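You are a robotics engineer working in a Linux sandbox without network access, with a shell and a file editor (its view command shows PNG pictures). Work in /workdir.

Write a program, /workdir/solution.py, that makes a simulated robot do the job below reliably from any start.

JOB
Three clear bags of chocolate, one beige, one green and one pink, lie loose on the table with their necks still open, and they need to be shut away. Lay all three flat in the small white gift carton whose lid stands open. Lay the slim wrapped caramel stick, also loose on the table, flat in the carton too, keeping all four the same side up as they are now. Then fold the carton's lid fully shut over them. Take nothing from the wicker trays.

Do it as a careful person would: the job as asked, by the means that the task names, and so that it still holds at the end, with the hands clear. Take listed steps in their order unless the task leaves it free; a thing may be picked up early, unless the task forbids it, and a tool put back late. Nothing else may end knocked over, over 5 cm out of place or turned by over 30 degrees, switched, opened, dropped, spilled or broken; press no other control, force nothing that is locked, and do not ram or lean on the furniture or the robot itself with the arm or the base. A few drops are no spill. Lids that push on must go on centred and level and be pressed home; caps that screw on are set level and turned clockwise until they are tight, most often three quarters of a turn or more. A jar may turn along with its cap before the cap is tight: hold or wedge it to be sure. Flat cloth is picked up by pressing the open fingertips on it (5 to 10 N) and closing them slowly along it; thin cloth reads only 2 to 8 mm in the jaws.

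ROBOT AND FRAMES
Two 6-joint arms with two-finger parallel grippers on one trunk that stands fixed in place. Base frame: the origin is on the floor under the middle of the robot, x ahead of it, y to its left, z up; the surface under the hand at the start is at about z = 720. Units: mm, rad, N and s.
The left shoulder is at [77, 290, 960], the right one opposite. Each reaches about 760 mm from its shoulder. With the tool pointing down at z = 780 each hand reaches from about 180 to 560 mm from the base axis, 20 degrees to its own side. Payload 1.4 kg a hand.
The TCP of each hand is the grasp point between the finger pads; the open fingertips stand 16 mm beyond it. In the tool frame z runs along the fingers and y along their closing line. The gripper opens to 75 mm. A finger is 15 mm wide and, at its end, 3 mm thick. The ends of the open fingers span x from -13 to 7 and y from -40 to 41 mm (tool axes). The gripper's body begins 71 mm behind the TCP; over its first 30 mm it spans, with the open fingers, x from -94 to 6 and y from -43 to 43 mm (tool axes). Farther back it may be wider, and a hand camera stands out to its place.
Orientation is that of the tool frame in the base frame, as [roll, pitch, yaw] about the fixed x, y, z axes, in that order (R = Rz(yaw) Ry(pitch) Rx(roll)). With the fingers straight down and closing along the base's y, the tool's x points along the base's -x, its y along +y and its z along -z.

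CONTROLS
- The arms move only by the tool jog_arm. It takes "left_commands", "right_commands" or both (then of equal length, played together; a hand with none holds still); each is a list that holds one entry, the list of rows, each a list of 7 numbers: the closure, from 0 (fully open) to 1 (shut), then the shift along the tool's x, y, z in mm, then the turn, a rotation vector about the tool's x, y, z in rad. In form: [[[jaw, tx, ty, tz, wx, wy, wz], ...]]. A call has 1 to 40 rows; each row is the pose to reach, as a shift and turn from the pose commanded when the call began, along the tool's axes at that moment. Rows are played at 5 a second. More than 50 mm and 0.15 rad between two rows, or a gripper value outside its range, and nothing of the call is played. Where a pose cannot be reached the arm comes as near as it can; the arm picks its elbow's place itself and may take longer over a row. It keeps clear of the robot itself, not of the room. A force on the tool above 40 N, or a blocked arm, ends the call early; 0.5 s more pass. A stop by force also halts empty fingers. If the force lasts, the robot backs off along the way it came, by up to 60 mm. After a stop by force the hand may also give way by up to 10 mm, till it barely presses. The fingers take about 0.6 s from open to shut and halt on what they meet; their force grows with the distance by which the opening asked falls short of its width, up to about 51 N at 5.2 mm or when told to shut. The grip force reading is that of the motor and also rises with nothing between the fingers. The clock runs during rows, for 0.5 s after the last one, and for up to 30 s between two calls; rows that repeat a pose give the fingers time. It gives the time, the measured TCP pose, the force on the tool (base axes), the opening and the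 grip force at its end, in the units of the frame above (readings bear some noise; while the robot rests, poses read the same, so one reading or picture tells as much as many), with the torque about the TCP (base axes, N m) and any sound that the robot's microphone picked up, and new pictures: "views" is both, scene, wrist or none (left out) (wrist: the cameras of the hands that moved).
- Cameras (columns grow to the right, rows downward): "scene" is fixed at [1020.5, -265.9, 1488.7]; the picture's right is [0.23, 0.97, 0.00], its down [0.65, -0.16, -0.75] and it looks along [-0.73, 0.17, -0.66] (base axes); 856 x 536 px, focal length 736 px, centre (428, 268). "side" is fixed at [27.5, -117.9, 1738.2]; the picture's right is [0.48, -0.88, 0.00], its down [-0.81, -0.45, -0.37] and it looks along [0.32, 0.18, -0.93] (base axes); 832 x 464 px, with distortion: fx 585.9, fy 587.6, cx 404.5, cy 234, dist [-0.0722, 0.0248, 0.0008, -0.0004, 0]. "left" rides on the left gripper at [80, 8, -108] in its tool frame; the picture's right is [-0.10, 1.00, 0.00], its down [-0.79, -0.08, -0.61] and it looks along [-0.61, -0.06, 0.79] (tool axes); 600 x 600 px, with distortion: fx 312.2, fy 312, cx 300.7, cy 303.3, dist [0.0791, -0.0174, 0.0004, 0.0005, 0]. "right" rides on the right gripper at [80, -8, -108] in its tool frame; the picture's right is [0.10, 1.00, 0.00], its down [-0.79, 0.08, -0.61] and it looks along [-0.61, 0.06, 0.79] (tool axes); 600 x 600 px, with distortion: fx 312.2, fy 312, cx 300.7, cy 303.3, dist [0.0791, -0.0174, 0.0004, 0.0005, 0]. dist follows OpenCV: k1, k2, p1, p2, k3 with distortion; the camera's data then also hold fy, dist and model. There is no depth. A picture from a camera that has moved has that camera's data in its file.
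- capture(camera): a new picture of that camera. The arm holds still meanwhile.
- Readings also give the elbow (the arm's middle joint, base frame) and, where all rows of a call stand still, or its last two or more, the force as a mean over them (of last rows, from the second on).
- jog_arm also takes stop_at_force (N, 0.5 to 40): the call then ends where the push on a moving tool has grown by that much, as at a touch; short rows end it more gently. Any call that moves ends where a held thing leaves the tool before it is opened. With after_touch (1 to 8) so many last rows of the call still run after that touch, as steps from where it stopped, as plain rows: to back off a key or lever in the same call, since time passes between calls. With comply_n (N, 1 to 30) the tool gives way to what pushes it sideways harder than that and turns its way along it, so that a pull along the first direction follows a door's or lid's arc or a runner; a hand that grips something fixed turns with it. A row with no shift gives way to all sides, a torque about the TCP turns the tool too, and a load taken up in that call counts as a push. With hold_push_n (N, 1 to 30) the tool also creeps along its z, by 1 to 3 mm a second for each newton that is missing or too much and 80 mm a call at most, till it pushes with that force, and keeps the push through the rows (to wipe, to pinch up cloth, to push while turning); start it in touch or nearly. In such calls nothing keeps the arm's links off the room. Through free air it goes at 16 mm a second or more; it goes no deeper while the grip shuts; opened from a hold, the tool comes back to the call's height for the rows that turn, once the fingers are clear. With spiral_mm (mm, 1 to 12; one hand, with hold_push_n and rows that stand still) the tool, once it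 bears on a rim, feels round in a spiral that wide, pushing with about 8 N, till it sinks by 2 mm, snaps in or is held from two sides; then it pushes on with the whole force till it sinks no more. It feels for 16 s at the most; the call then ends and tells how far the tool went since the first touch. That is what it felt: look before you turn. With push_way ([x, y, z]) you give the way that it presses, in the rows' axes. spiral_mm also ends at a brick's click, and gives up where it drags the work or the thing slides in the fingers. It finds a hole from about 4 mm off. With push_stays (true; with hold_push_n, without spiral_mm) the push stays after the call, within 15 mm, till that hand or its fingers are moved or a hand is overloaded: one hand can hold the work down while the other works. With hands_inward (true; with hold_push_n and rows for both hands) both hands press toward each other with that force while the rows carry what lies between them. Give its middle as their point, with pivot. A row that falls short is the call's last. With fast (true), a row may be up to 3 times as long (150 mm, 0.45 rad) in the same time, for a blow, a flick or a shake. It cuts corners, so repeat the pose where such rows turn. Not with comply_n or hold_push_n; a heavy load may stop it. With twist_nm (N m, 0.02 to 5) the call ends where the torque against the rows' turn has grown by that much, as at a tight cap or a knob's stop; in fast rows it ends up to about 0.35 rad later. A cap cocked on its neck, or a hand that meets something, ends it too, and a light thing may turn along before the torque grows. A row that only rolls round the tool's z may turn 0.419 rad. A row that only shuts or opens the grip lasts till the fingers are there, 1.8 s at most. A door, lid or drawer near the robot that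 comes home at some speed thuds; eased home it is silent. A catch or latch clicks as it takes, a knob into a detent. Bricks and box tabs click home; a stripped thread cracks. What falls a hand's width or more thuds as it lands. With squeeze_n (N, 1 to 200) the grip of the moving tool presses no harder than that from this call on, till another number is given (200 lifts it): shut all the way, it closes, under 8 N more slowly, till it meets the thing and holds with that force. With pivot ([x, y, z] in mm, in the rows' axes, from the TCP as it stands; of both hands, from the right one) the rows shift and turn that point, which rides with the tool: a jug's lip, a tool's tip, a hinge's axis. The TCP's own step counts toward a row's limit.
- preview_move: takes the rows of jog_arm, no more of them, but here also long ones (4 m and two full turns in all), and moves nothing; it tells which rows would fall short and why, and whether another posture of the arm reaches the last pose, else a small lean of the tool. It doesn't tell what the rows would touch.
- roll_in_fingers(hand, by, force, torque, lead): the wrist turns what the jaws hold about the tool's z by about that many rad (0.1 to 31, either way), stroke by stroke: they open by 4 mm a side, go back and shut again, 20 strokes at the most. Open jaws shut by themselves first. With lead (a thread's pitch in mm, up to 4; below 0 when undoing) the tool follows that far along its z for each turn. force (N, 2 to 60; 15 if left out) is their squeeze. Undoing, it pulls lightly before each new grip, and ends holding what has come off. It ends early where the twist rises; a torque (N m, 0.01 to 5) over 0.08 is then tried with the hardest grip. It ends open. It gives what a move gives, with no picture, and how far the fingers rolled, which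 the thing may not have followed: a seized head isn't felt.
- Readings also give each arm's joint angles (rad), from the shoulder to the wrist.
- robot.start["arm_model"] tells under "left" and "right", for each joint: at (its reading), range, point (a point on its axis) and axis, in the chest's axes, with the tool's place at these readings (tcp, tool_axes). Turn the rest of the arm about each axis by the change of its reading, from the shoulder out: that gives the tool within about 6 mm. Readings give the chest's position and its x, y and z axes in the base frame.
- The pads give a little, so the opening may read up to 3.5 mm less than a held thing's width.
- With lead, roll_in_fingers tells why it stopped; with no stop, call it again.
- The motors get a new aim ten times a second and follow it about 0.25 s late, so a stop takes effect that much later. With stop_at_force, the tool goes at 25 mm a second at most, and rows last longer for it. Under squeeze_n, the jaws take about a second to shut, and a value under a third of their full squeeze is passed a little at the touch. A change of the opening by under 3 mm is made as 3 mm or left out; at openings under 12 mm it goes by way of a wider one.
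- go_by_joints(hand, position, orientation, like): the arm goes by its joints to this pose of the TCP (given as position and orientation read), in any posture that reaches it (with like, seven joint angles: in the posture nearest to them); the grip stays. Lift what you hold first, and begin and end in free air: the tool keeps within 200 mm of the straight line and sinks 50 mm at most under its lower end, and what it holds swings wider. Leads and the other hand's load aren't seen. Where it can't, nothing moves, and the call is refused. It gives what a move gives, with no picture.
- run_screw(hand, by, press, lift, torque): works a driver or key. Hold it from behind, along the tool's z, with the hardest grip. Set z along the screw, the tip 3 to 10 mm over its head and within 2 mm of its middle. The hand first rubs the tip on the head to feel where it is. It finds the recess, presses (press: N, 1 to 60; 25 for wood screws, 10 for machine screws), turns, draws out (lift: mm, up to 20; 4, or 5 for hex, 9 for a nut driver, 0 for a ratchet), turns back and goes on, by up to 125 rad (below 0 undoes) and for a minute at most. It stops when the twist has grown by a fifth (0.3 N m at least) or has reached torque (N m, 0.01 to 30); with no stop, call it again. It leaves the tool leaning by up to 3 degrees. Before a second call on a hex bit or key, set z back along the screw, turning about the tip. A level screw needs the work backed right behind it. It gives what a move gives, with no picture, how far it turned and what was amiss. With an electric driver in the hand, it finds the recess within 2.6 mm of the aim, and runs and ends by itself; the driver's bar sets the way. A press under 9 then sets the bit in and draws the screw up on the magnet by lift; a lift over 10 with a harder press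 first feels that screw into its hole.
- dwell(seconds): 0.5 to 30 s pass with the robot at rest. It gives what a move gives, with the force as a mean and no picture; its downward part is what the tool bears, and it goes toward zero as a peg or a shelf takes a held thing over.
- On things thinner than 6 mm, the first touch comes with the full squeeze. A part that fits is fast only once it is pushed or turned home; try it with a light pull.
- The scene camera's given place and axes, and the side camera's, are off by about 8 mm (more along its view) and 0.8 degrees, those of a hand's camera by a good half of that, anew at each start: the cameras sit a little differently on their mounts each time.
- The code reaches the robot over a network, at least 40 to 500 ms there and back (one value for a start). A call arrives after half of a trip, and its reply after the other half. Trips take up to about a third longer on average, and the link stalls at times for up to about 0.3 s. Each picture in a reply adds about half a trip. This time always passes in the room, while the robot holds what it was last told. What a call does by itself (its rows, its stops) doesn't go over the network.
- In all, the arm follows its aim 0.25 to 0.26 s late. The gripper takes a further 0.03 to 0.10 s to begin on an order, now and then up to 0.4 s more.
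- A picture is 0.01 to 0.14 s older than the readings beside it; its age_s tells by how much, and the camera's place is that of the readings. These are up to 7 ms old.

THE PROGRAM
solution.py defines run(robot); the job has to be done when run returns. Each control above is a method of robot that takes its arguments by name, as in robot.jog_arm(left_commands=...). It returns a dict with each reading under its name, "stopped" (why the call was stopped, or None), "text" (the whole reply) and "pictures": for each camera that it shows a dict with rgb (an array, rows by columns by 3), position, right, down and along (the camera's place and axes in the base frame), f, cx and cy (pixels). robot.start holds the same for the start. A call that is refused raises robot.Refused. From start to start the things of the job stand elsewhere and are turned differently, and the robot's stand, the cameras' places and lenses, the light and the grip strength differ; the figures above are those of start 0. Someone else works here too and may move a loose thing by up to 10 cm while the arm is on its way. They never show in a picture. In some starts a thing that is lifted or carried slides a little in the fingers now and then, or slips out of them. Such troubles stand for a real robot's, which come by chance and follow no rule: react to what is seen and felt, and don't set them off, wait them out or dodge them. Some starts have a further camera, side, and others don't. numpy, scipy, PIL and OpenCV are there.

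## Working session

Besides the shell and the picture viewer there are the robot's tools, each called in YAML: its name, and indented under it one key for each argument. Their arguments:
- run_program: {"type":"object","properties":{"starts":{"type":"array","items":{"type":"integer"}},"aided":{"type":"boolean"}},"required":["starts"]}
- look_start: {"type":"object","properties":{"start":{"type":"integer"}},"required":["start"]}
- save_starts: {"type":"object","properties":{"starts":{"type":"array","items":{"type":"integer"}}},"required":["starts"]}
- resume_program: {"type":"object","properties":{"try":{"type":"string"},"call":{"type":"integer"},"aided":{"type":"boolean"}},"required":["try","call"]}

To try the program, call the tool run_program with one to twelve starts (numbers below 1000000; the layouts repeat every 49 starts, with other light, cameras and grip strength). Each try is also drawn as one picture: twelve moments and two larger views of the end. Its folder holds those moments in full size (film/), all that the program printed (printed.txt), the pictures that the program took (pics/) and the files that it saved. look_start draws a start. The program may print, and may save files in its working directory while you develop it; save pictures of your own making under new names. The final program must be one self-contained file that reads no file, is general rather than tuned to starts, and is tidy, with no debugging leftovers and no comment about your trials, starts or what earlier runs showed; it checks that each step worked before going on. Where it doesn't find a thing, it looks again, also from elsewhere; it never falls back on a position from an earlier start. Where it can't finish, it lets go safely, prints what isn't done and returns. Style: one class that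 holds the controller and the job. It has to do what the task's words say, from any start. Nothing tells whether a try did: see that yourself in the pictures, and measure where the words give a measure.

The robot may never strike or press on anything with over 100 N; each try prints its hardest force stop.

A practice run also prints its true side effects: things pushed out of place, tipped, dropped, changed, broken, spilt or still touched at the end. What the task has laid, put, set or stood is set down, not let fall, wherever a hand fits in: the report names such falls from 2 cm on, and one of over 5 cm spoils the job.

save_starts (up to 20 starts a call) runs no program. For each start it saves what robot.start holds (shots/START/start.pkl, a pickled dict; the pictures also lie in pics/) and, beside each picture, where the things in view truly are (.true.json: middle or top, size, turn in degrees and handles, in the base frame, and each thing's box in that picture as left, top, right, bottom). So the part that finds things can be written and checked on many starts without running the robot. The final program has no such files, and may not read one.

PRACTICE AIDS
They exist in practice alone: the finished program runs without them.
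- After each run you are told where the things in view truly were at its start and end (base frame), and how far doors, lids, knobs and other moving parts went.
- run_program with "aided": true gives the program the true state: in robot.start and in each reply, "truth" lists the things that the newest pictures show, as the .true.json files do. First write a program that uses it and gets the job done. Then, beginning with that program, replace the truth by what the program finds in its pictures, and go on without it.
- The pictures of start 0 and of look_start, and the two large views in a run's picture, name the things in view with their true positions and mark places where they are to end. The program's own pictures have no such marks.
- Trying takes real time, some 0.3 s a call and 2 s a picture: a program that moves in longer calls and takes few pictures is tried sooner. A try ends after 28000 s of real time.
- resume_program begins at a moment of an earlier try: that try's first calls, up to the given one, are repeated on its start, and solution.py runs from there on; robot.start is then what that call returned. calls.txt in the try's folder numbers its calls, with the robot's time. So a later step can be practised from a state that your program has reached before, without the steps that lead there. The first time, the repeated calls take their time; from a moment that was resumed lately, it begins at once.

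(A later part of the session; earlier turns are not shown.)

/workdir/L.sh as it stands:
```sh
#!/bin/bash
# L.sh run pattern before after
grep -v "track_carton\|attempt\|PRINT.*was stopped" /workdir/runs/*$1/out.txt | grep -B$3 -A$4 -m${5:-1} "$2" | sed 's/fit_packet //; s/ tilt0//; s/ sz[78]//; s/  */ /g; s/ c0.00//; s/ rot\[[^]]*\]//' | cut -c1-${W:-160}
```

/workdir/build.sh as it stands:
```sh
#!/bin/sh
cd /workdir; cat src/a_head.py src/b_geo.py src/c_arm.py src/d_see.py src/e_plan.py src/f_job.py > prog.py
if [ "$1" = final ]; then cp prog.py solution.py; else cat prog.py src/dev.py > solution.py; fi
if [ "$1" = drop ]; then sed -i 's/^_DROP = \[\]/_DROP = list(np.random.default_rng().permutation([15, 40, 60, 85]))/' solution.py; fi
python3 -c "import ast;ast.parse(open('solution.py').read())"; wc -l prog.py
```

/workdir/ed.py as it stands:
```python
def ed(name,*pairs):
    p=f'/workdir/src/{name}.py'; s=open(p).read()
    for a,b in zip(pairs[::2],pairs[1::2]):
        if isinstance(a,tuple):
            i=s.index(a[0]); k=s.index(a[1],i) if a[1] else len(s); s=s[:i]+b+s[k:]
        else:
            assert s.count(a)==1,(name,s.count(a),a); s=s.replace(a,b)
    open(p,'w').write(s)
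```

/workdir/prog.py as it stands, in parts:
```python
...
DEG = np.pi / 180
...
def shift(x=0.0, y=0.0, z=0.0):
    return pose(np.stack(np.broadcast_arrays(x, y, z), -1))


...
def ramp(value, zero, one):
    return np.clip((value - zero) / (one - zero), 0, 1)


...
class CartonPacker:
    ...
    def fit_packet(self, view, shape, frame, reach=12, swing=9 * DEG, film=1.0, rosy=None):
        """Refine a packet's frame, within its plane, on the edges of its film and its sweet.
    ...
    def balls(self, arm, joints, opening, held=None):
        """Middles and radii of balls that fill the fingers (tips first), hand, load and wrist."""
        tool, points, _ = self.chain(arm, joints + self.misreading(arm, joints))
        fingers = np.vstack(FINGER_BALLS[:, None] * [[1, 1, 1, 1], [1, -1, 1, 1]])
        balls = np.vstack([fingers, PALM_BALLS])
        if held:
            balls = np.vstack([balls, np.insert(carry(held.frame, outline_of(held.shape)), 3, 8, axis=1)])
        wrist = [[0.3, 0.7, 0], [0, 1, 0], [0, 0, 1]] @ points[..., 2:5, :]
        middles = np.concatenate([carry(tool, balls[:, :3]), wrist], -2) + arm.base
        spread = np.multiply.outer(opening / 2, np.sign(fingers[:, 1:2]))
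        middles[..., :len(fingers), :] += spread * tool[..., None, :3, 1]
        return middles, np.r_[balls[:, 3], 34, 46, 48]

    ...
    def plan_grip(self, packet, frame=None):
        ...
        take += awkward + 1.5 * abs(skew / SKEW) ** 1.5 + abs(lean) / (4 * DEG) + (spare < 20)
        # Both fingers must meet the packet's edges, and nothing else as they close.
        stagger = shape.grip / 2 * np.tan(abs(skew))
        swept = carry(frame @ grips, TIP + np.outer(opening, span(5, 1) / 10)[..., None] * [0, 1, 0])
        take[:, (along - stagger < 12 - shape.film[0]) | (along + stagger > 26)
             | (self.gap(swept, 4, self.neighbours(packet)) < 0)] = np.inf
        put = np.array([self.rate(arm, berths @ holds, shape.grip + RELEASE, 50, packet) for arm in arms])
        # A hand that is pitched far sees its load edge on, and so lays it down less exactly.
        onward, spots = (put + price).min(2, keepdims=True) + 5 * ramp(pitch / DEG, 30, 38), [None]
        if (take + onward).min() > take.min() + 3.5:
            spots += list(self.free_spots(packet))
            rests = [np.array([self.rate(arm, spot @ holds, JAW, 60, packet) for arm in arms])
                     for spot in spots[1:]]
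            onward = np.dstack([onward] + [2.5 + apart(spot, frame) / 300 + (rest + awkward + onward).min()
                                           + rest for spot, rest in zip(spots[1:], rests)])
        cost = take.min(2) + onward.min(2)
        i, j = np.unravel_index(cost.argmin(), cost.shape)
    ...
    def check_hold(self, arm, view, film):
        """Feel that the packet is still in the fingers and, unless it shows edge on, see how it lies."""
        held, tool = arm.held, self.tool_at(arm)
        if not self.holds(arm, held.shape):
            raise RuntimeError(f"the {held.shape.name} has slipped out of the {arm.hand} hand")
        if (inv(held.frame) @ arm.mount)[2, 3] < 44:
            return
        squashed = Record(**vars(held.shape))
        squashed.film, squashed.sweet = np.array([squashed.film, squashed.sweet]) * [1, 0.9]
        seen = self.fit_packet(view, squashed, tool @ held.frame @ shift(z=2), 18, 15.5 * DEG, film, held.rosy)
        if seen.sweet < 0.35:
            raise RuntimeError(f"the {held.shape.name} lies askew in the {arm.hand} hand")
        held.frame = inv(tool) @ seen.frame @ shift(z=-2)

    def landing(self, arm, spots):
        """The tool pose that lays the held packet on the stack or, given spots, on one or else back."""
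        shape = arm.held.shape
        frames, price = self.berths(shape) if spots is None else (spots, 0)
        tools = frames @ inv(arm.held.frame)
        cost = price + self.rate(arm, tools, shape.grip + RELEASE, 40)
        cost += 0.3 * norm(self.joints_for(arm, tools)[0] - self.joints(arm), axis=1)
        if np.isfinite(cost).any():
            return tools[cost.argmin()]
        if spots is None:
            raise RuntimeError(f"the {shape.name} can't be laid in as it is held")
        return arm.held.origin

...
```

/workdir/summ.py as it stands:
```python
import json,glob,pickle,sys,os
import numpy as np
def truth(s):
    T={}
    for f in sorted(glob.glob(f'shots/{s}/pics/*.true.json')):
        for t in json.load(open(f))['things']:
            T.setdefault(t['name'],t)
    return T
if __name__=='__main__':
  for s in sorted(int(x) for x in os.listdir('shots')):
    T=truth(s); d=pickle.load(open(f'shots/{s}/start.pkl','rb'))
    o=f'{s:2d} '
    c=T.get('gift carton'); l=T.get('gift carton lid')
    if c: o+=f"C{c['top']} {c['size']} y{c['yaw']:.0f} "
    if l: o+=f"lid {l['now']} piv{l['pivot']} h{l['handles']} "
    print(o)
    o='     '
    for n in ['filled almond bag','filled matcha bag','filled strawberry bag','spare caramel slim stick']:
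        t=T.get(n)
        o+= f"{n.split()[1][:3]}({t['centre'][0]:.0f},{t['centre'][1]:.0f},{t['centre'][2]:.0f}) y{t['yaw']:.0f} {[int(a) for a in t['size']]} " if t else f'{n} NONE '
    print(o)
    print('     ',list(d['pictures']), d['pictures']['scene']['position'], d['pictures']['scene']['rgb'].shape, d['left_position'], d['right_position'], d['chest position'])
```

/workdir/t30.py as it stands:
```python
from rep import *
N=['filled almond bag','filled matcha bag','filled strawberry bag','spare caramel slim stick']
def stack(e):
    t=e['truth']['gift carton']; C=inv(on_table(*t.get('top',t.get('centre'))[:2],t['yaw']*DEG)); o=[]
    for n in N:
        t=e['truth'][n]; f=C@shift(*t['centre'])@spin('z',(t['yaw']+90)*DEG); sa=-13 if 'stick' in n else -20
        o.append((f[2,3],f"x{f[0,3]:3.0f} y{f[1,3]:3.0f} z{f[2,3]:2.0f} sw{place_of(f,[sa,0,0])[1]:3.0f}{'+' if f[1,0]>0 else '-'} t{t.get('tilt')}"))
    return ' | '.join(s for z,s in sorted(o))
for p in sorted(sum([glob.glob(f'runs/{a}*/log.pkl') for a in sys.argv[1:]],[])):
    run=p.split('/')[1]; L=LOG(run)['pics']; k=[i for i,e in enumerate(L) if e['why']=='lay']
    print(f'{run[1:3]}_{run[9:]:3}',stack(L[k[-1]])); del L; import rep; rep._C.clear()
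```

```bash
cd /workdir && export OMP_NUM_THREADS=1 OPENBLAS_NUM_THREADS=1; cat > p2.py <<'E'
from ed import ed
ed('e_plan','ramp(pitch / DEG, 30, 38)','ramp(pitch / DEG, 35, 45)')
ed('f_job',
('''        if (inv(held.frame) @ arm.mount)[2, 3] < 44:''','''    def landing('''),
'''        if (inv(held.frame) @ arm.mount)[2, 3] < 42:
            return
        squashed = Record(**vars(held.shape))
        squashed.film, squashed.sweet = np.array([squashed.film, squashed.sweet]) * [1, 0.9]
        hanging = tool @ held.frame @ shift(z=-3)
        seen = self.fit_packet(view, squashed, hanging, 18, 15.5 * DEG, film, held.rosy)
        if seen.sweet < 0.35:
            raise RuntimeError(f"the {held.shape.name} lies askew in the {arm.hand} hand")
        held.frame = held.frame @ inv(hanging) @ seen.frame

''')
E
python3 p2.py; ./build.sh; awk 'length>110' prog.py; cat dry.py | head -60
```

```text
1460 prog.py
from rep import *
import rep,builtins
from summ import truth
N={'filled almond bag':BAG,'filled matcha bag':BAG,'filled strawberry bag':BAG,'spare caramel slim stick':STICK}
class Dry(CartonPacker):
    def follow(s,a,W,pace):
        q=np.zeros(7); q[JOINTS]=W[-1]; s.readings[a.hand+'_joint angles']=q
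    def lower(s,a,t,d=0,firm=1): s.follow(a,[s.joints_for(a,t)[0]],0); return 0
    def set_jaw(s,a,w): a.jaw=w; s.readings[a.hand+'_width']=w or (s.cur.shape.grip if s.cur else 0)
    def look(s,n): return None
    def refind(s,*a): pass
    def check_hold(s,*a): pass
    def see_lid(s,a): s.travel(a,s.viewpoints(a,place_of(s.carton.frame,[0,0,RIM]))[0])
    def survey(s): s.make_way(); return []
    def toll(s,a,w):
        c,l=super().toll(a,w); s.nt+=1; s.lack=l[c.argmin()]; return c,l
    def route(s,a,g):
        s.nt=0; r=super().route(a,g); s.o+=f' [{s.nt}:{s.lack:.0f}]' if s.nt>3 else ''
        if a.held:
            z=max(place_of(s.tool_at(a,np.linspace(p,q,8)),TIP)[:,2].max() for p,q in zip(r,r[1:]))-TABLE; s.o+=f' ^{z:.0f}' if z>100 else ''
        return r
    def plan_fold(s): r=super().plan_fold(); s.o+=f' F{r.cost:.1f}'; return r
    def shove_carton(s,w):
        p=s.plan_shove(w); s.o+=f' SHOVE{p.cost:.1f}'; r=super().shove_carton(w)
        if r: d=(p.tools[1]-p.tools[0])[:3,3]; s.carton.frame=pose(d/norm(d)*33)@s.carton.frame
        return r
    def plan_nudge(s,p): r=super().plan_nudge(p); r.p=p; s.o+=f' n{r.cost:.1f}'; return r
    def push(s,p,deep):
        super().push(p,deep); d=(p.tools[1]-p.tools[0])[:3,3]
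        if deep: p.p.frame=pose(d/norm(d)*NUDGE)@p.p.frame; s.o+=' NUDGE'
    def prepare(s):
        s.home=s.carton.frame
        s.make_way()
        for a in s.arms.values():
            c=s.viewpoints(a,place_of(s.carton.frame,[15,0,55])); s.travel(a,c[0]); s.park(a)
    def pick(s,p,b):
        s.cur=p; s.o+=f" |{b.cost:.1f}{b.arm.hand[0]}"+(f" p{np.arcsin(-b.hold[2,0])/DEG:.0f} s{wrap(np.arctan2(b.grip[1,1],b.grip[0,1])-np.pi/2,np.pi)/DEG:.0f}" if b.cost>2 else '')+('' if b.spot is None else ' RELAY'); super().pick(p,b)
    def part_with(s,a,f): super().part_with(a,f); s.last=s.stray; s.cur=None
    def set_aside(s,a,sp): super().set_aside(a,sp); s.loose.append(Record(frame=levelled(s.last.frame),shape=s.last.shape,score=2,rosy=0))
    def lay(s,a):
        h,level=a.held,s.stack_height(); tool=s.landing(a,None)
        s.travel(a,s.joints_for(a,shift(*20*tool[:2,0],RIM+24-level)@tool)[0]); s.set_down(a,s.landing(a,None),RIM+16-level)
        return Record(frame=shift(z=level)@levelled(s.stray.frame),shape=h.shape,sweet=1)
def setup(s,noise=0):
    d=pickle.load(open(f'shots/{s%100}/start.pkl','rb')); j=Dry(Record(start=d,Refused=KeyError,capture=lambda camera:d)); T=truth(s%100); g=T['gift carton']; gc=g.get('top',g.get('centre'))
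    j.carton=Record(frame=on_table(*gc[:2],g['yaw']*DEG),lid=LID_OPEN); j.o=f'{s:2d}'; j.cur=None
    j.loose=[Record(frame=on_table(*T[n]['centre'][:2],(T[n]['yaw']+90)*DEG),shape=N[n],score=2,rosy=0) for n in N]
    h=np.zeros((73,133)); h[:12]=1; h[:,:26]=120
    j.clutter=10*np.array([cv2.distanceTransform(np.uint8(h<=20*l),cv2.DIST_L2,5).clip(0,99)-cv2.distanceTransform(np.uint8(h>20*l),cv2.DIST_L2,5) for l in range(15)])
    if os.path.exists(f'/workdir/clut/{s%100}.pkl'): j.clutter=pickle.load(open(f'/workdir/clut/{s%100}.pkl','rb')); j.o+='*'
    if s>=100:
        for a in j.arms.values(): a.offset=np.random.default_rng(s).normal(0,1,6)*MISREAD; a.base+=(j.chain(a,HOME)[0]-j.tool_at(a,HOME))[:3,3]
    return j
def one(s):
    j=setup(s); t=time.time()
    def p(x): j.o+=' '+x
    rep.print=p; j.run(); return j.o.replace('The job is done.','ok')[:330]+f' {time.time()-t:.0f}s'
if __name__=='__main__':
    from multiprocessing import Pool
    for o in Pool(2).imap(one,[int(a) for a in sys.argv[1:]] or range(30)): print(o,flush=True)
```

```bash
cd /workdir && export OMP_NUM_THREADS=1 OPENBLAS_NUM_THREADS=1; sed -i 's/RIM+24-level/RIM+28-level/' dry.py; time python3 dry.py
```

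```text
 0 |0.0r ^197 |0.0r ^197 |0.0l |0.2l F0.0 ok 26s
 1* |0.0l |0.0r |0.2r n4.4 NUDGE n1.6 NUDGE |0.5l F0.5 ok 43s
 2 |0.0l |0.0r ^195 |1.7r ^185 n2.3 NUDGE |1.1l F0.1 ok 21s
 3 |0.0r |0.1l |0.2l |0.0l F0.9 ok 26s
 4* |0.0r |0.0l |1.2r |0.0l Finf SHOVE0.6 F2.1 ok 19s
 5 |0.0r [6:4] ^215 |0.1l |1.9l [4:0] ^178 |0.0l F0.0 ok 27s
 6 |0.0l |0.2r |0.4r |0.0l F0.0 ok 23s
 7* |0.4r |0.9r n3.2 NUDGE |0.6r [6:0] ^128 n3.5 NUDGE n3.3 NUDGE n2.3 NUDGE |1.3r ^197 F0.1 ok 72s
 8 |0.0l |0.6r ^189 |0.7r ^189 n1.9 NUDGE |0.7l F0.1 ok 20s
 9 |0.0l |0.0r ninf |3.5r p7 s30 |0.4l F0.0 ok 18s
10 |0.2r |1.0l ^102 ninf |3.4l p-22 s10 |0.0l F0.0 ok 23s
11 |0.0l |0.0l |0.7l |0.4l F0.0 ok 24s
12 |0.0r |0.0l |0.3r |0.1l F0.0 ok 27s
13 |0.0l |0.0r |0.4r |0.0l F0.0 ok 29s
14 |0.0l |0.1r |0.4r |0.0l Finf SHOVE0.6 F0.9 ok 22s
15 |0.0l |0.4r |1.1r |0.0l F0.8 ok 21s
16* |0.0l |0.4l n1.9 NUDGE |0.1l ^122 |0.3l F0.0 ok 30s
17 |0.0r |0.0l |0.9r |1.1l F0.0 ok 27s
18* |0.2l ninf |5.7r p-30 s-20 RELAY |0.1r ninf SHOVE0.6 |2.6r p-22 s-30 ^185 |0.9l F0.0 ok 44s
19 |0.0l |0.9r |0.0r n1.7 NUDGE |0.5l F0.0 ok 36s
20* |0.0r ^181 |0.7l ninf |6.9r p-30 s30 RELAY |0.0r ^185 |0.4l F0.0 ok 32s
21 |0.1l |0.3l |1.2r |0.3l F0.0 ok 24s
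22 |0.0r |0.1l n2.3 NUDGE |0.0r n1.9 NUDGE |0.8l F0.0 ok 35s
23 |0.4l [7:3] ^125 |2.9l p7 s-30 n3.9 NUDGE |0.0l ^185 |0.0l F0.1 ok 20s
24 |0.0l |0.0r ^197 |2.9l p38 s-20 ^102 |0.0l F0.0 ok 24s
25* |0.1l |2.7r p23 s0 ^197 |2.7r p-15 s0 ^199 |0.2l ^102 F0.2 ok 11s
26 |0.0l |0.2l |0.9r ^194 n8.5 |7.1l p45 s30 RELAY |0.2l F0.3 ok 23s
27 |0.0l |0.6r ninf |4.2r p30 s-10 ^102 |0.0l F0.0 ok 20s
28* |1.4r [8:6] ^134 ninf |3.8l p-15 s-30 ^211 ninf |3.7l p-22 s0 |0.0l F0.0 ok 24s
29* |0.2l |0.5l ^116 n3.1 |3.1r p7 s0 RELAY |0.1l |0.4l ^115 F0.0 ok 26s
real	6m51.351s
user	13m6.360s
sys	0m22.031s
```

```bash
cd /workdir && export OMP_NUM_THREADS=1 OPENBLAS_NUM_THREADS=1; sed -i 's/outline_of(held.shape)), 3, 8/outline_of(held.shape)), 3, 4/' prog.py; sed 's/RIM+28-level/RIM+24-level/' dry.py > dry2.py; python3 dry2.py 0 2 5 8 24 25; ./build.sh
```

```text
 0 |0.0r ^193 |0.0r |0.0l |0.2l F0.0 ok 27s
 2 |0.0l |0.0r ^192 |1.7r ^185 n2.3 NUDGE |1.1l F0.1 ok 20s
 5 |0.0r [4:4] ^178 |0.1l |1.9l ^195 |0.0l F0.0 ok 25s
 8 |0.0l |0.6r ^186 |0.7r ^186 n1.9 NUDGE |0.7l F0.1 ok 20s
24 |0.0l |0.0r ^193 |2.9l p38 s-20 |0.0l F0.0 ok 25s
25* |0.1l |2.7r p23 s0 ^193 |2.7r p-15 s0 ^196 |0.2l F0.2 ok 12s
1460 prog.py
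```

run_program:
  starts: [19,27,8,60,22,26]
  aided: true

```text
start 19: the program ran to its end; ended at 512 s after 216 calls; force stops 0; side effects: none; picture: runs/019_start19/film.png
truly, at the start (base frame, mm): filled almond bag middle [408.0, -130.0, 724.0], turned -87.0 degrees; gift carton top [349.0, 63.0, 722.0], turned 156.0 degrees; filled matcha bag middle [414.0, -201.0, 724.0], turned 87.0 degrees; filled strawberry bag middle [351.0, 302.0, 724.0], turned -96.0 degrees; spare caramel slim stick middle [662.0, 206.0, 723.0], turned -31.0 degrees; gift carton lid middle [272.0, 98.0, 810.0], turned to 120.1 degrees (shut 0.0, open 150.0); cake menu card middle [408.0, -386.0, 757.0], turned -87.0 degrees; tart menu card middle [414.0, -484.0, 749.0], turned -87.0 degrees; pistachio cake middle [449.0, -394.0, 761.0], turned -87.0 degrees; milk tart middle [454.0, -500.0, 760.0], turned -87.0 degrees; berry cake middle [439.0, -339.0, 760.0], turned -86.0 degrees; gift carton middle [349.0, 63.0, 739.0], turned 156.0 degrees; pistachio cake middle [479.0, -392.0, 761.0], turned -87.0 degrees; berry cake middle [468.0, -337.0, 759.0], turned -87.0 degrees; dark cake middle [492.0, -445.0, 757.0], turned -86.0 degrees; hojicha tart middle [488.0, -499.0, 761.0], turned -88.0 degrees
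truly, at the end (base frame, mm): filled almond bag middle [344.0, 65.0, 737.0], turned -21.0 degrees; gift carton top [348.0, 64.0, 722.0], turned 156.0 degrees; filled matcha bag middle [345.0, 66.0, 745.0], turned 159.0 degrees; filled strawberry bag middle [348.0, 63.0, 728.0], turned 156.0 degrees; spare caramel slim stick middle [348.0, 67.0, 753.0], turned 158.0 degrees; gift carton lid middle [351.0, 62.0, 759.0], turned to -0.0 degrees (shut 0.0, open 150.0); berry cake middle [439.0, -339.0, 760.0], turned -86.0 degrees; cake menu card middle [408.0, -386.0, 757.0], turned -87.0 degrees; berry cake middle [468.0, -337.0, 759.0], turned -87.0 degrees; pistachio cake middle [449.0, -394.0, 761.0], turned -87.0 degrees; pistachio cake middle [479.0, -392.0, 761.0], turned -87.0 degrees; lemon cake middle [505.0, -331.0, 762.0], turned -86.0 degrees; white cake middle [510.0, -385.0, 762.0], turned -87.0 degrees; lemon cake middle [533.0, -327.0, 762.0], turned -87.0 degrees; tart menu card middle [414.0, -484.0, 749.0], turned -87.0 degrees; dark cake middle [492.0, -445.0, 757.0], turned -86.0 degrees
truly, parts that move: gift carton lid turns from 0 (shut) to 150 (open) degrees: 120.1 at the start, -0 to 120.5 on the way, -0 at the end
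The job is done.

start 27: the program ran to its end; ended at 632 s after 269 calls; force stops 0; side effects: none; picture: runs/019_start27/film.png
truly, at the start (base frame, mm): filled almond bag middle [199.0, -59.0, 724.0], turned 72.0 degrees; gift carton top [430.0, 62.0, 722.0], turned 177.0 degrees; filled matcha bag middle [333.0, -265.0, 724.0], turned 156.0 degrees; filled strawberry bag middle [339.0, 339.0, 724.0], turned -134.0 degrees; spare caramel slim stick middle [498.0, 234.0, 723.0], turned -11.0 degrees; gift carton lid middle [346.0, 65.0, 810.0], turned to 120.1 degrees (shut 0.0, open 150.0); gift carton middle [430.0, 62.0, 739.0], turned 177.0 degrees; berry cake middle [265.0, -425.0, 760.0], turned -95.0 degrees; berry cake middle [295.0, -427.0, 759.0], turned -96.0 degrees; lemon cake middle [331.0, -427.0, 762.0], turned -95.0 degrees; blueberry name card middle [549.0, -262.0, 734.0], turned -98.0 degrees; lemon cake middle [360.0, -428.0, 762.0], turned -96.0 degrees
truly, at the end (base frame, mm): filled almond bag middle [428.0, 62.0, 745.0], turned -1.0 degrees; gift carton top [431.0, 61.0, 722.0], turned 177.0 degrees; filled matcha bag middle [428.0, 65.0, 737.0], turned -4.0 degrees; filled strawberry bag middle [429.0, 62.0, 728.0], turned 177.0 degrees; spare caramel slim stick middle [429.0, 56.0, 753.0], turned 177.0 degrees; gift carton lid middle [434.0, 61.0, 759.0], turned to -0.0 degrees (shut 0.0, open 150.0); lemon cake middle [331.0, -427.0, 762.0], turned -95.0 degrees; lemon cake middle [360.0, -428.0, 762.0], turned -96.0 degrees; berry cake middle [295.0, -427.0, 759.0], turned -96.0 degrees; lemon cake middle [390.0, -430.0, 764.0], turned -95.0 degrees; berry cake middle [265.0, -425.0, 760.0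], turned -95.0 degrees; white cake middle [360.0, -482.0, 764.0], turned -95.0 degrees; white cake middle [328.0, -481.0, 762.0], turned -96.0 degrees; white cake middle [391.0, -484.0, 768.0], turned -95.0 degrees; pistachio cake middle [296.0, -484.0, 761.0], turned -96.0 degrees; pistachio cake middle [267.0, -481.0, 761.0], turned -96.0 degrees
truly, parts that move: gift carton lid turns from 0 (shut) to 150 (open) degrees: 120.1 at the start, -0 to 120.6 on the way, -0 at the end; spray bottle trigger turns from 0 (shut) to 20 (open) degrees: -0 at the start, -0 to -0 on the way, -0 at the end
Setback: the bag is not where it was seen.
Setback: the right hand has missed the bag.
The job is done.

start 8: the program ran to its end; ended at 606 s after 256 calls; force stops 0; side effects: none; picture: runs/019_start8/film.png
truly, at the start (base frame, mm): filled almond bag middle [434.0, -136.0, 724.0], turned -158.0 degrees; gift carton top [479.0, 56.0, 722.0], turned -113.0 degrees; filled matcha bag middle [541.0, -234.0, 724.0], turned 3.0 degrees; filled strawberry bag middle [442.0, 255.0, 724.0], turned 55.0 degrees; spare caramel slim stick middle [686.0, 236.0, 723.0], turned -42.0 degrees; gift carton lid middle [447.0, -21.0, 810.0], turned to 120.1 degrees (shut 0.0, open 150.0); gift carton middle [479.0, 56.0, 739.0], turned -113.0 degrees
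truly, at the end (base frame, mm): filled almond bag middle [492.0, 60.0, 737.0], turned 68.0 degrees; gift carton top [482.0, 59.0, 722.0], turned -112.0 degrees; filled matcha bag middle [498.0, 69.0, 745.0], turned 67.0 degrees; filled strawberry bag middle [482.0, 58.0, 728.0], turned 67.0 degrees; spare caramel slim stick middle [497.0, 68.0, 753.0], turned -112.0 degrees; gift carton lid middle [483.0, 62.0, 759.0], turned to -0.0 degrees (shut 0.0, open 150.0); berry cake middle [535.0, -434.0, 760.0], turned -88.0 degrees; cake menu card middle [502.0, -481.0, 757.0], turned -88.0 degrees; berry cake middle [564.0, -433.0, 759.0], turned -88.0 degrees; pistachio cake middle [543.0, -490.0, 761.0], turned -88.0 degrees; lemon cake middle [601.0, -428.0, 762.0], turned -88.0 degrees; pistachio cake middle [573.0, -489.0, 761.0], turned -89.0 degrees; gift carton middle [482.0, 59.0, 739.0], turned -112.0 degrees; lemon cake middle [630.0, -426.0, 762.0], turned -88.0 degrees; white cake middle [604.0, -483.0, 762.0], turned -88.0 degrees; tart menu card middle [506.0, -579.0, 749.0], turned -89.0 degrees
truly, parts that move: gift carton lid turns from 0 (shut) to 150 (open) degrees: 120.1 at the start, -0 to 123.1 on the way, -0 at the end; spray bottle trigger turns from 0 (shut) to 20 (open) degrees: -0 at the start, -0 to -0 on the way, -0 at the end
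The job is done.

start 60: the program ran to its end; ended at 536 s after 211 calls; force stops 0; side effects: none; picture: runs/019_start60/film.png
truly, at the start (base frame, mm): filled almond bag middle [428.0, 67.0, 724.0], turned 105.0 degrees; gift carton top [331.0, 207.0, 722.0], turned 131.0 degrees; filled matcha bag middle [355.0, -149.0, 724.0], turned -104.0 degrees; filled strawberry bag middle [375.0, 515.0, 724.0], turned -30.0 degrees; spare caramel slim stick middle [617.0, 376.0, 723.0], turned -34.0 degrees; gift carton lid middle [276.0, 270.0, 810.0], turned to 120.1 degrees (shut 0.0, open 150.0); berry cake middle [408.0, -359.0, 760.0], turned -84.0 degrees; cake menu card middle [379.0, -407.0, 757.0], turned -84.0 degrees; berry cake middle [437.0, -356.0, 759.0], turned -84.0 degrees; pistachio cake middle [421.0, -414.0, 761.0], turned -84.0 degrees; lemon cake middle [473.0, -348.0, 762.0], turned -84.0 degrees; pistachio cake middle [450.0, -411.0, 761.0], turned -84.0 degrees; lemon cake middle [502.0, -343.0, 762.0], turned -84.0 degrees; white cake middle [481.0, -402.0, 762.0], turned -84.0 degrees; gift carton middle [331.0, 207.0, 739.0], turned 131.0 degrees; white cake middle [512.0, -397.0, 764.0], turned -84.0 degrees
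truly, at the end (base frame, mm): filled almond bag middle [330.0, 208.0, 728.0], turned 131.0 degrees; gift carton top [335.0, 204.0, 722.0], turned 131.0 degrees; filled matcha bag middle [340.0, 209.0, 745.0], turned -48.0 degrees; filled strawberry bag middle [335.0, 207.0, 737.0], turned -47.0 degrees; spare caramel slim stick middle [342.0, 206.0, 753.0], turned -49.0 degrees; gift carton lid middle [337.0, 201.0, 759.0], turned to -0.0 degrees (shut 0.0, open 150.0); berry cake middle [408.0, -359.0, 760.0], turned -84.0 degrees; berry cake middle [437.0, -356.0, 759.0], turned -84.0 degrees; cake menu card middle [379.0, -407.0, 757.0], turned -84.0 degrees; pistachio cake middle [421.0, -414.0, 761.0], turned -84.0 degrees; lemon cake middle [473.0, -348.0, 762.0], turned -84.0 degrees; gift carton middle [335.0, 204.0, 739.0], turned 131.0 degrees; pistachio cake middle [450.0, -411.0, 761.0], turned -84.0 degrees; lemon cake middle [502.0, -343.0, 762.0], turned -84.0 degrees; white cake middle [481.0, -402.0, 762.0], turned -84.0 degrees; lemon cake middle [531.0, -340.0, 764.0], turned -84.0 degrees
truly, parts that move: gift carton lid turns from 0 (shut) to 150 (open) degrees: 120.1 at the start, -0 to 120.7 on the way, -0 at the end; spray bottle trigger turns from 0 (shut) to 20 (open) degrees: -0 at the start, -0 to -0 on the way, -0 at the end
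Setback: the bag is not where it was seen.
The job is done.

start 22: the program ran to its end; ended at 546 s after 235 calls; force stops 0; side effects: none; picture: runs/019_start22/film.png
truly, at the start (base frame, mm): filled almond bag middle [227.0, -170.0, 724.0], turned 163.0 degrees; gift carton top [412.0, 65.0, 722.0], turned 177.0 degrees; filled matcha bag middle [361.0, -188.0, 724.0], turned -79.0 degrees; filled strawberry bag middle [352.0, 218.0, 724.0], turned -84.0 degrees; spare caramel slim stick middle [666.0, 157.0, 723.0], turned -167.0 degrees; gift carton lid middle [328.0, 70.0, 810.0], turned to 120.1 degrees (shut 0.0, open 150.0); gift carton middle [412.0, 65.0, 739.0], turned 177.0 degrees; lemon cake middle [388.0, -373.0, 762.0], turned -87.0 degrees; blueberry name card middle [580.0, -179.0, 734.0], turned -89.0 degrees; berry cake middle [322.0, -380.0, 760.0], turned -87.0 degrees; berry cake middle [351.0, -378.0, 759.0], turned -87.0 degrees; lemon cake middle [417.0, -370.0, 762.0], turned -87.0 degrees; lemon cake middle [446.0, -368.0, 764.0], turned -87.0 degrees; caramel name card middle [581.0, -247.0, 734.0], turned -89.0 degrees; blueberry chocolate bar middle [630.0, -180.0, 755.0], turned -93.0 degrees; cake menu card middle [290.0, -427.0, 757.0], turned -87.0 degrees
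truly, at the end (base frame, mm): filled almond bag middle [408.0, 66.0, 745.0], turned 177.0 degrees; gift carton top [410.0, 65.0, 722.0], turned 177.0 degrees; filled matcha bag middle [413.0, 70.0, 737.0], turned -3.0 degrees; filled strawberry bag middle [411.0, 67.0, 728.0], turned 177.0 degrees; spare caramel slim stick middle [410.0, 61.0, 753.0], turned 178.0 degrees; gift carton lid middle [413.0, 65.0, 759.0], turned to -0.0 degrees (shut 0.0, open 150.0); berry cake middle [322.0, -380.0, 760.0], turned -87.0 degrees; berry cake middle [351.0, -378.0, 759.0], turned -87.0 degrees; lemon cake middle [388.0, -373.0, 762.0], turned -87.0 degrees; lemon cake middle [417.0, -370.0, 762.0], turned -87.0 degrees; lemon cake middle [446.0, -368.0, 764.0], turned -87.0 degrees; pistachio cake middle [332.0, -436.0, 761.0], turned -87.0 degrees; cake menu card middle [290.0, -427.0, 757.0], turned -87.0 degrees; pistachio cake middle [361.0, -434.0, 761.0], turned -88.0 degrees; white cake middle [392.0, -427.0, 762.0], turned -87.0 degrees; white cake middle [424.0, -423.0, 764.0], turned -87.0 degrees
truly, parts that move: gift carton lid turns from 0 (shut) to 150 (open) degrees: 120.1 at the start, 0 to 120.6 on the way, -0 at the end; spray bottle trigger turns from 0 (shut) to 20 (open) degrees: -0 at the start, -0 to -0 on the way, -0 at the end
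The job is done.

start 26: the program ran to its end; ended at 444 s after 200 calls; force stops 0; side effects: none; picture: runs/019_start26/film.png
truly, at the start (base frame, mm): filled almond bag middle [340.0, -132.0, 724.0], turned -158.0 degrees; gift carton top [504.0, 44.0, 722.0], turned -110.0 degrees; filled matcha bag middle [531.0, -279.0, 724.0], turned -87.0 degrees; filled strawberry bag middle [444.0, 279.0, 724.0], turned -14.0 degrees; spare caramel slim stick middle [647.0, 99.0, 723.0], turned -7.0 degrees; gift carton lid middle [475.0, -35.0, 810.0], turned to 120.1 degrees (shut 0.0, open 150.0); gift carton middle [504.0, 44.0, 739.0], turned -110.0 degrees; berry cake middle [430.0, -431.0, 760.0], turned -94.0 degrees; berry cake middle [460.0, -433.0, 759.0], turned -95.0 degrees; lemon cake middle [496.0, -432.0, 762.0], turned -95.0 degrees; cake menu card middle [393.0, -473.0, 757.0], turned -95.0 degrees; lemon cake middle [525.0, -433.0, 762.0], turned -95.0 degrees; pistachio cake middle [432.0, -487.0, 761.0], turned -95.0 degrees; lemon cake middle [555.0, -435.0, 764.0], turned -95.0 degrees; pistachio cake middle [462.0, -490.0, 761.0], turned -95.0 degrees
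truly, at the end (base frame, mm): filled almond bag middle [515.0, 39.0, 737.0], turned -110.0 degrees; gift carton top [505.0, 45.0, 722.0], turned -110.0 degrees; filled matcha bag middle [514.0, 40.0, 745.0], turned -110.0 degrees; filled strawberry bag middle [506.0, 44.0, 728.0], turned 70.0 degrees; spare caramel slim stick middle [514.0, 38.0, 753.0], turned 70.0 degrees; gift carton lid middle [506.0, 48.0, 759.0], turned to -0.0 degrees (shut 0.0, open 150.0); berry cake middle [430.0, -431.0, 760.0], turned -94.0 degrees; berry cake middle [460.0, -433.0, 759.0], turned -95.0 degrees; cake menu card middle [393.0, -473.0, 757.0], turned -95.0 degrees; lemon cake middle [496.0, -432.0, 762.0], turned -95.0 degrees; pistachio cake middle [432.0, -487.0, 761.0], turned -95.0 degrees; pistachio cake middle [462.0, -490.0, 761.0], turned -95.0 degrees; lemon cake middle [525.0, -433.0, 762.0], turned -95.0 degrees; white cake middle [494.0, -487.0, 762.0], turned -95.0 degrees; lemon cake middle [555.0, -435.0, 764.0], turned -95.0 degrees; white cake middle [526.0, -487.0, 764.0], turned -95.0 degrees
truly, parts that move: gift carton lid turns from 0 (shut) to 150 (open) degrees: 120.1 at the start, -0 to 120.6 on the way, -0 at the end
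The job is done.
```

```bash
cd /workdir && export OMP_NUM_THREADS=1 OPENBLAS_NUM_THREADS=1; rm -rf runs/*/pics; python3 t30.py 019; W=150 ./L.sh 019_start27 "not where" 5 16; grep -h -B1 count_in runs/019*/out.txt | grep fit_packet | sed 's/.*lay o[0-9.]* //; s/  */ /g; s/ sz.*//'
```

```text
19_19  x -0 y  1 z 8 sw-19+ t0 | x  4 y  1 z17 sw 21- t0 | x  4 y -1 z25 sw-21+ t0 | x  1 y -3 z33 sw-16+ t0
19_22  x -1 y -2 z 8 sw-22+ t0 | x -3 y -5 z17 sw 15- t0 | x  2 y -1 z25 sw-21+ t0 | x -0 y  4 z33 sw -9+ t0
19_26  x  1 y  1 z 8 sw 21- t0 | x  2 y 11 z17 sw -9+ t0 | x  2 y 10 z25 sw-10+ t0 | x  3 y 11 z33 sw 24- t0
19_27  x  2 y  0 z 8 sw-20+ t0 | x  3 y -3 z17 sw 17- t0 | x  3 y  0 z25 sw 20- t0 | x  2 y  6 z33 sw -7+ t0
19_60  x  6 y  1 z 8 sw-19+ t0 | x  2 y -2 z17 sw 18- t0 | x  0 y -7 z25 sw 13- t0 | x -3 y -7 z33 sw  6- t0
19_8   x  0 y  0 z 8 sw 20- t0 | x -5 y  9 z17 sw 29- t0 | x-16 y 12 z25 sw 32- t0 | x-14 y 11 z33 sw -2+ t0
[77] note_packets p28 bag 2.12 [ 338. -266.] | car 2.03 [498. 236.] | bag 1.80 [203. -61.]
[77] plan_grip 0.9 right p15 s20 l0 a-12 w75 
[79] best_packet p29 refind o0.86 s0.79 r-0.12 t1.56 ERR matcha [ 0.4 -3. 8. ]/1.5
[79] plan_grip 0.9 right p15 s20 l0 a-12 w75 
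[81] best_packet p30 refind o0.18 s0.33 r-0.01 t0.49 ERR matcha [ -0.1 -39.5 -4. ]/178.0
[81] PRINT Setback: the bag is not where it was seen.
[89] note_packets p34 bag 2.12 [ 393. -270.] | car 2.03 [498. 236.] | bag 1.81 [203. -61.]
[89] plan_grip 0.6 right p15 s10 l0 a-12 w74 
[91] best_packet p35 refind o0.90 s0.73 r-0.12 t1.57 ERR matcha [-0.3 -4.3 8. ]/1.0
[91] plan_grip 0.6 right p15 s10 l0 a-12 w74 
[94] best_packet p36 refind o0.78 s0.74 r-0.11 t1.43 ERR matcha [-1.3 -0.3 5. ]/1.0
[102] lower h0.9 d[1.4 1. ] F[0.0, -0.3, 1.9]
[103] set_jaw w43.3
[105] p37 pick o0.42 s0.81 r-0.11 c0.89 t1.63 moved[9. 0.2 0. ]/1.5 ERR matcha [-0.1 1.4 -1.4]/1.7
[108] p38 lay o0.06 s0.85 r-0.11 c0.91 t1.30 moved[1. 0. 0.]/0.0 ERR matcha [ 1.9 -0.7 1.6]/2.2 tilt2
[108] fit_carton p38 right met67 share0.96 lid121.0 ERR [ 0.2 -1.9 2.7]/1.4
[110] slide miss[ 0.9 -1.1 -2.4]
[118] lower h1.0 d[0.2 1.5] F[6.6, 6.2, -0.2]
[123] fit_carton p39 right met86 share0.75 lid121.0 ERR [-2. -1.3 2.3]/1.1
[123] p39 lay o0.00 s0.91 r-0.11 c0.94 t1.41 moved[2. 0.9 0. ]/-1.5 ERR matcha [ 1.9 1. -0.5]/1.6
[123] count_in True [ 3.9 -4. 12.5]/-90.9 carton ERR [ 0.2 -1.9 0. ]/1.4
[128] note_packets p43 car 2.03 [498. 236.] | bag 1.82 [203. -61.]
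s0.94 r0.20 c0.96 t1.44 moved[ 0. -2. 0.]/0.0 ERR strawberry [3.7 1. 0. ]/-0.6
s0.81 r0.05 c1.00 t1.36 moved[-3. 1. 0.]/0.0 ERR almond [-0.4 1. -0.5]/1.1
s0.81 r-0.15 c0.91 t1.30 moved[ 2. -1. 0.]/0.0 ERR almond [-0.1 -0.1 8. ]/-179.2
s0.86 r0.09 c0.99 t1.37 moved[-7.9 -2.2 0. ]/1.5 ERR caramel [-2.5 1.8 0.5]/-0.5
s0.92 r0.19 c0.96 t1.44 moved[-1. -1. 0.]/0.0 ERR strawberry [1.6 4.4 0. ]/-0.1
s0.83 r-0.18 c0.88 t1.28 moved[-0. 3. 0.]/0.0 ERR matcha [ 0.5 -2.5 -0.5]/0.9
s0.81 r0.03 c1.00 t1.39 moved[ 0.9 -2. 0. ]/-1.5 ERR almond [0.4 3.4 0. ]/-0.5
s0.92 r0.07 c1.00 t1.43 moved[ 1. -3. 0.]/-0.0 ERR caramel [-1.5 2.3 0.5]/-0.9
s0.92 r0.16 c0.92 t1.42 moved[-3. 1. 0.]/0.0 ERR strawberry [-4.2 -1.1 0. ]/-1.2
s0.78 r0.03 c1.00 t1.34 moved[ 3. -2. 0.]/0.0 ERR almond [ 3.3 -0.8 -0.5]/-1.0
s0.88 r-0.15 c0.90 t1.34 moved[-2. 0. 0.]/0.0 ERR matcha [ 1.9 -0. 0. ]/-0.8
s0.84 r0.08 c0.98 t1.36 moved[-7.1 2.8 0. ]/1.5 ERR almond [ 6.4 -1.1 16.5]/-179.4
s0.90 r0.20 c0.96 t1.41 moved[-1. -3. 0.]/0.0 ERR strawberry [0.6 2.2 0. ]/0.2
s0.91 r-0.11 c0.94 t1.41 moved[2. 0.9 0. ]/-1.5 ERR matcha [ 1.9 1. -0.5]/1.6
s0.81 r0.07 c1.00 t1.34 moved[-2. 1. 0.]/0.0 ERR matcha [-1.4 -0.8 8. ]/2.3
s0.89 r0.11 c0.99 t1.40 moved[-1.1 -3. 0. ]/-1.5 ERR caramel [-3.1 3. 0.5]/-1.6
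s0.75 r0.05 c1.00 t1.32 moved[-2. -6. 0.]/0.0 ERR almond [-0. -6.4 0. ]/1.0
s0.89 r0.19 c0.97 t1.40 moved[-3.2 2.8 0. ]/3.0 ERR almond [0.4 2.4 8.5]/-175.8
s0.86 r-0.14 c0.91 t1.35 moved[3. 0. 0.]/-0.0 ERR matcha [-1.1 -0.3 0. ]/0.9
s0.76 r0.09 c0.95 t1.27 moved[2. 1. 0.]/0.0 ERR caramel [-4.9 -0.1 0.5]/1.0
s0.89 r0.20 c0.91 t1.38 moved[-3. -0. 0.]/0.0 ERR strawberry [-3.8 -0.9 0. ]/-0.6
s0.87 r0.05 c1.00 t1.41 moved[-8. 0. 0.]/-0.0 ERR almond [-5.8 -1.5 -0.5]/-0.4
s0.79 r-0.13 c0.91 t1.30 moved[-13. -6. 0.]/-0.0 ERR matcha [-5.2 -9.1 0. ]/-0.6
s0.79 r0.12 c0.96 t1.30 moved[-1. 8. 0.]/0.0 ERR matcha [ 2.6 -7.2 8.5]/-179.8
```

```bash
cd /workdir; for r in 8 26; do grep "plan_grip\| lay o\|count_in\|track_carton\|lower" runs/019_start$r/out.txt | tail -n +9 | head -26 | sed 's/fit_packet //; s/ tilt0//; s/ sz[78]//; s/  */ /g; s/ rot\[.*//; s/o[0-9.]* s/s/; s/ r-*0.[0-9]* c[0-9.]* t[0-9.]*//; s/track_carton.*ERR/track/' | uniq -f1 | cut -c1-110; echo; done; W=150 ./L.sh 019_start27 "missed" 6 6
```

```text
[79] track [-6.5 2.3 0. ]/0.1
[79] plan_grip 1.6 right p30 s0 l0 a-12 w70 
[92] lower h2.1 d[-2.3 0.4]
[98] p32 lay s0.48 moved[2. 0. 0.]/0.0 ERR almond [ 3.4 -1.4 4. ]/0.2 tilt6
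[111] lower h3.9 d[3.3 3. ]
[116] p33 lay s0.87 moved[-8. 0. 0.]/-0.0 ERR almond [-5.8 -1.5 -0.5]/-0.4
[116] count_in True [-4.3 9. 12.5]/-89.8 carton ERR [-1.3 1.5 0. ]/-0.6
[125] track [-10.4 0.9 0. ]/-0.5
[125] plan_grip 2.4 right p23 s0 l0 a-12 w70 
[128] plan_grip 2.3 right p30 s0 l0 a-12 w70 
[140] lower h2.2 d[ 0.6 -1.2]
[146] p45 lay s0.53 moved[ 9. -0. 0.]/0.0 ERR matcha [ 9.9 -2.8 3.2]/-0.3 tilt6
[162] lower h3.6 d[3.3 2.5]
[167] p50 lay s0.79 moved[-13. -6. 0.]/-0.0 ERR matcha [-5.2 -9.1 0. ]/-0.6
[167] count_in False [-14.8 16.1 21. ]/-90.0 carton ERR [-9.2 1.4 0. ]/-0.5
[172] track [-10.6 1. 0. ]/-0.6
[176] count_in True [-12.5 10.9 21. ]/-88.5 carton ERR [-10.6 1. 0. ]/-0.6
[181] track [-10.6 1. 0. ]/-0.6
[181] plan_grip 4.1 left p38 s-30 l0 a-28 w70 
[183] plan_grip 3.5 left p38 s-20 l0 a-28 w64 
[193] lower h-0.5 d[ 6.5 -3.2]
[201] track [-10.6 0.9 0. ]/-0.6
[201] plan_grip 0.6 left p30 s0 l0 a-12 w54 
[203] plan_grip 0.4 left p30 s0 l0 a-12 w54 
[213] lower h0.7 d[3.3 0.6]

[74] track [-1.1 3.2 0. ]/-1.0
[74] plan_grip 0.2 left p23 s0 l0 a-12 w70 
[86] lower h4.5 d[-0.9 -0.4]
[91] p30 lay s0.63 moved[-2. -0. 0.]/-0.0 ERR almond [0.7 0.6 6. ]/-1.0 tilt6
[100] lower h4.2 d[ 6.4 -3.4]
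[105] p31 lay s0.78 moved[ 3. -2. 0.]/0.0 ERR almond [ 3.3 -0.8 -0.5]/-1.0
[105] count_in True [ 3.2 11.5 12.5]/90.2 carton ERR [-0.2 2.3 0. ]/-1.1
[110] track [-1.3 2.6 0. ]/-1.1
[110] plan_grip 0.6 right p30 s0 l0 a-12 w70 
[122] lower h1.2 d[-0.1 -0.3]
[127] p39 lay s0.88 moved[1. 0. 0.]/0.0 ERR matcha [ 2.9 0.2 -0.7]/-0.3
[136] lower h-0.5 d[3.6 0.9]
[141] p40 lay s0.88 moved[-2. 0. 0.]/0.0 ERR matcha [ 1.9 -0. 0. ]/-0.8
[141] count_in True [ 0.1 2. 21. ]/90.1 carton ERR [0.2 2.2 0. ]/-0.9
[146] track [-1.2 2.5 0. ]/-1.0
[146] plan_grip 6.5 left p38 s30 l4 a5 w70 
[148] plan_grip 5.4 left p38 s30 l4 a5 w70 
[160] lower h4.1 d[ 2.2 -1.1]
[165] p48 lay s0.63 moved[ 0. -0. 0.]/1.5 ERR caramel [ 0.7 -1.5 4. ]/-1.5 tilt4
[174] lower h2.3 d[ 7.2 -4.3]
[179] p49 lay s0.84 moved[-7.1 2.8 0. ]/1.5 ERR almond [ 6.4 -1.1 16.5]/-179.4
[179] count_in True [ 4.1 15. 29.5]/-88.7 carton ERR [-1. 2.9 0. ]/-0.7
[184] track [-1.2 2.5 0. ]/-1.1
[195] lower h1.8 d[1. 2.4]

[130] best_packet p44 refind o0.63 s0.66 r0.06 t1.21 ERR almond [-0.6 -2.6 14. ]/0.0
[130] plan_grip 5.2 right p30 s-10 l4 a-45 w74 
[130] plan_nudge none
[133] best_packet p45 refind o0.65 s0.34 r0.07 t0.95 ERR almond [-12.8 -1.1 14. ]/0.0
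[139] lower h7.6 d[-0.5 -1.8] F[-0.1, -0.3, 1.6]
[140] set_jaw w0.4
[140] PRINT Setback: the right hand has missed the bag.
[148] note_packets p49 car 2.03 [498. 236.] | bag 1.87 [192. -54.]
[148] plan_grip 6.5 right p-30 s0 l-4 a-45 w70 RELAY [280. -60. 720.]/90.0
[150] best_packet p50 refind o0.70 s0.51 r0.07 t1.15 ERR almond [ 1.6 0.2 14. ]/-0.5
[150] plan_grip 6.8 right p-30 s0 l-4 a-45 w70 RELAY [ 280. -120. 720.]/135.0
[150] plan_nudge none
[153] best_packet p51 refind o0.73 s0.61 r0.07 t1.22 ERR almond [-0.5 0.2 14. ]/-0.5
```

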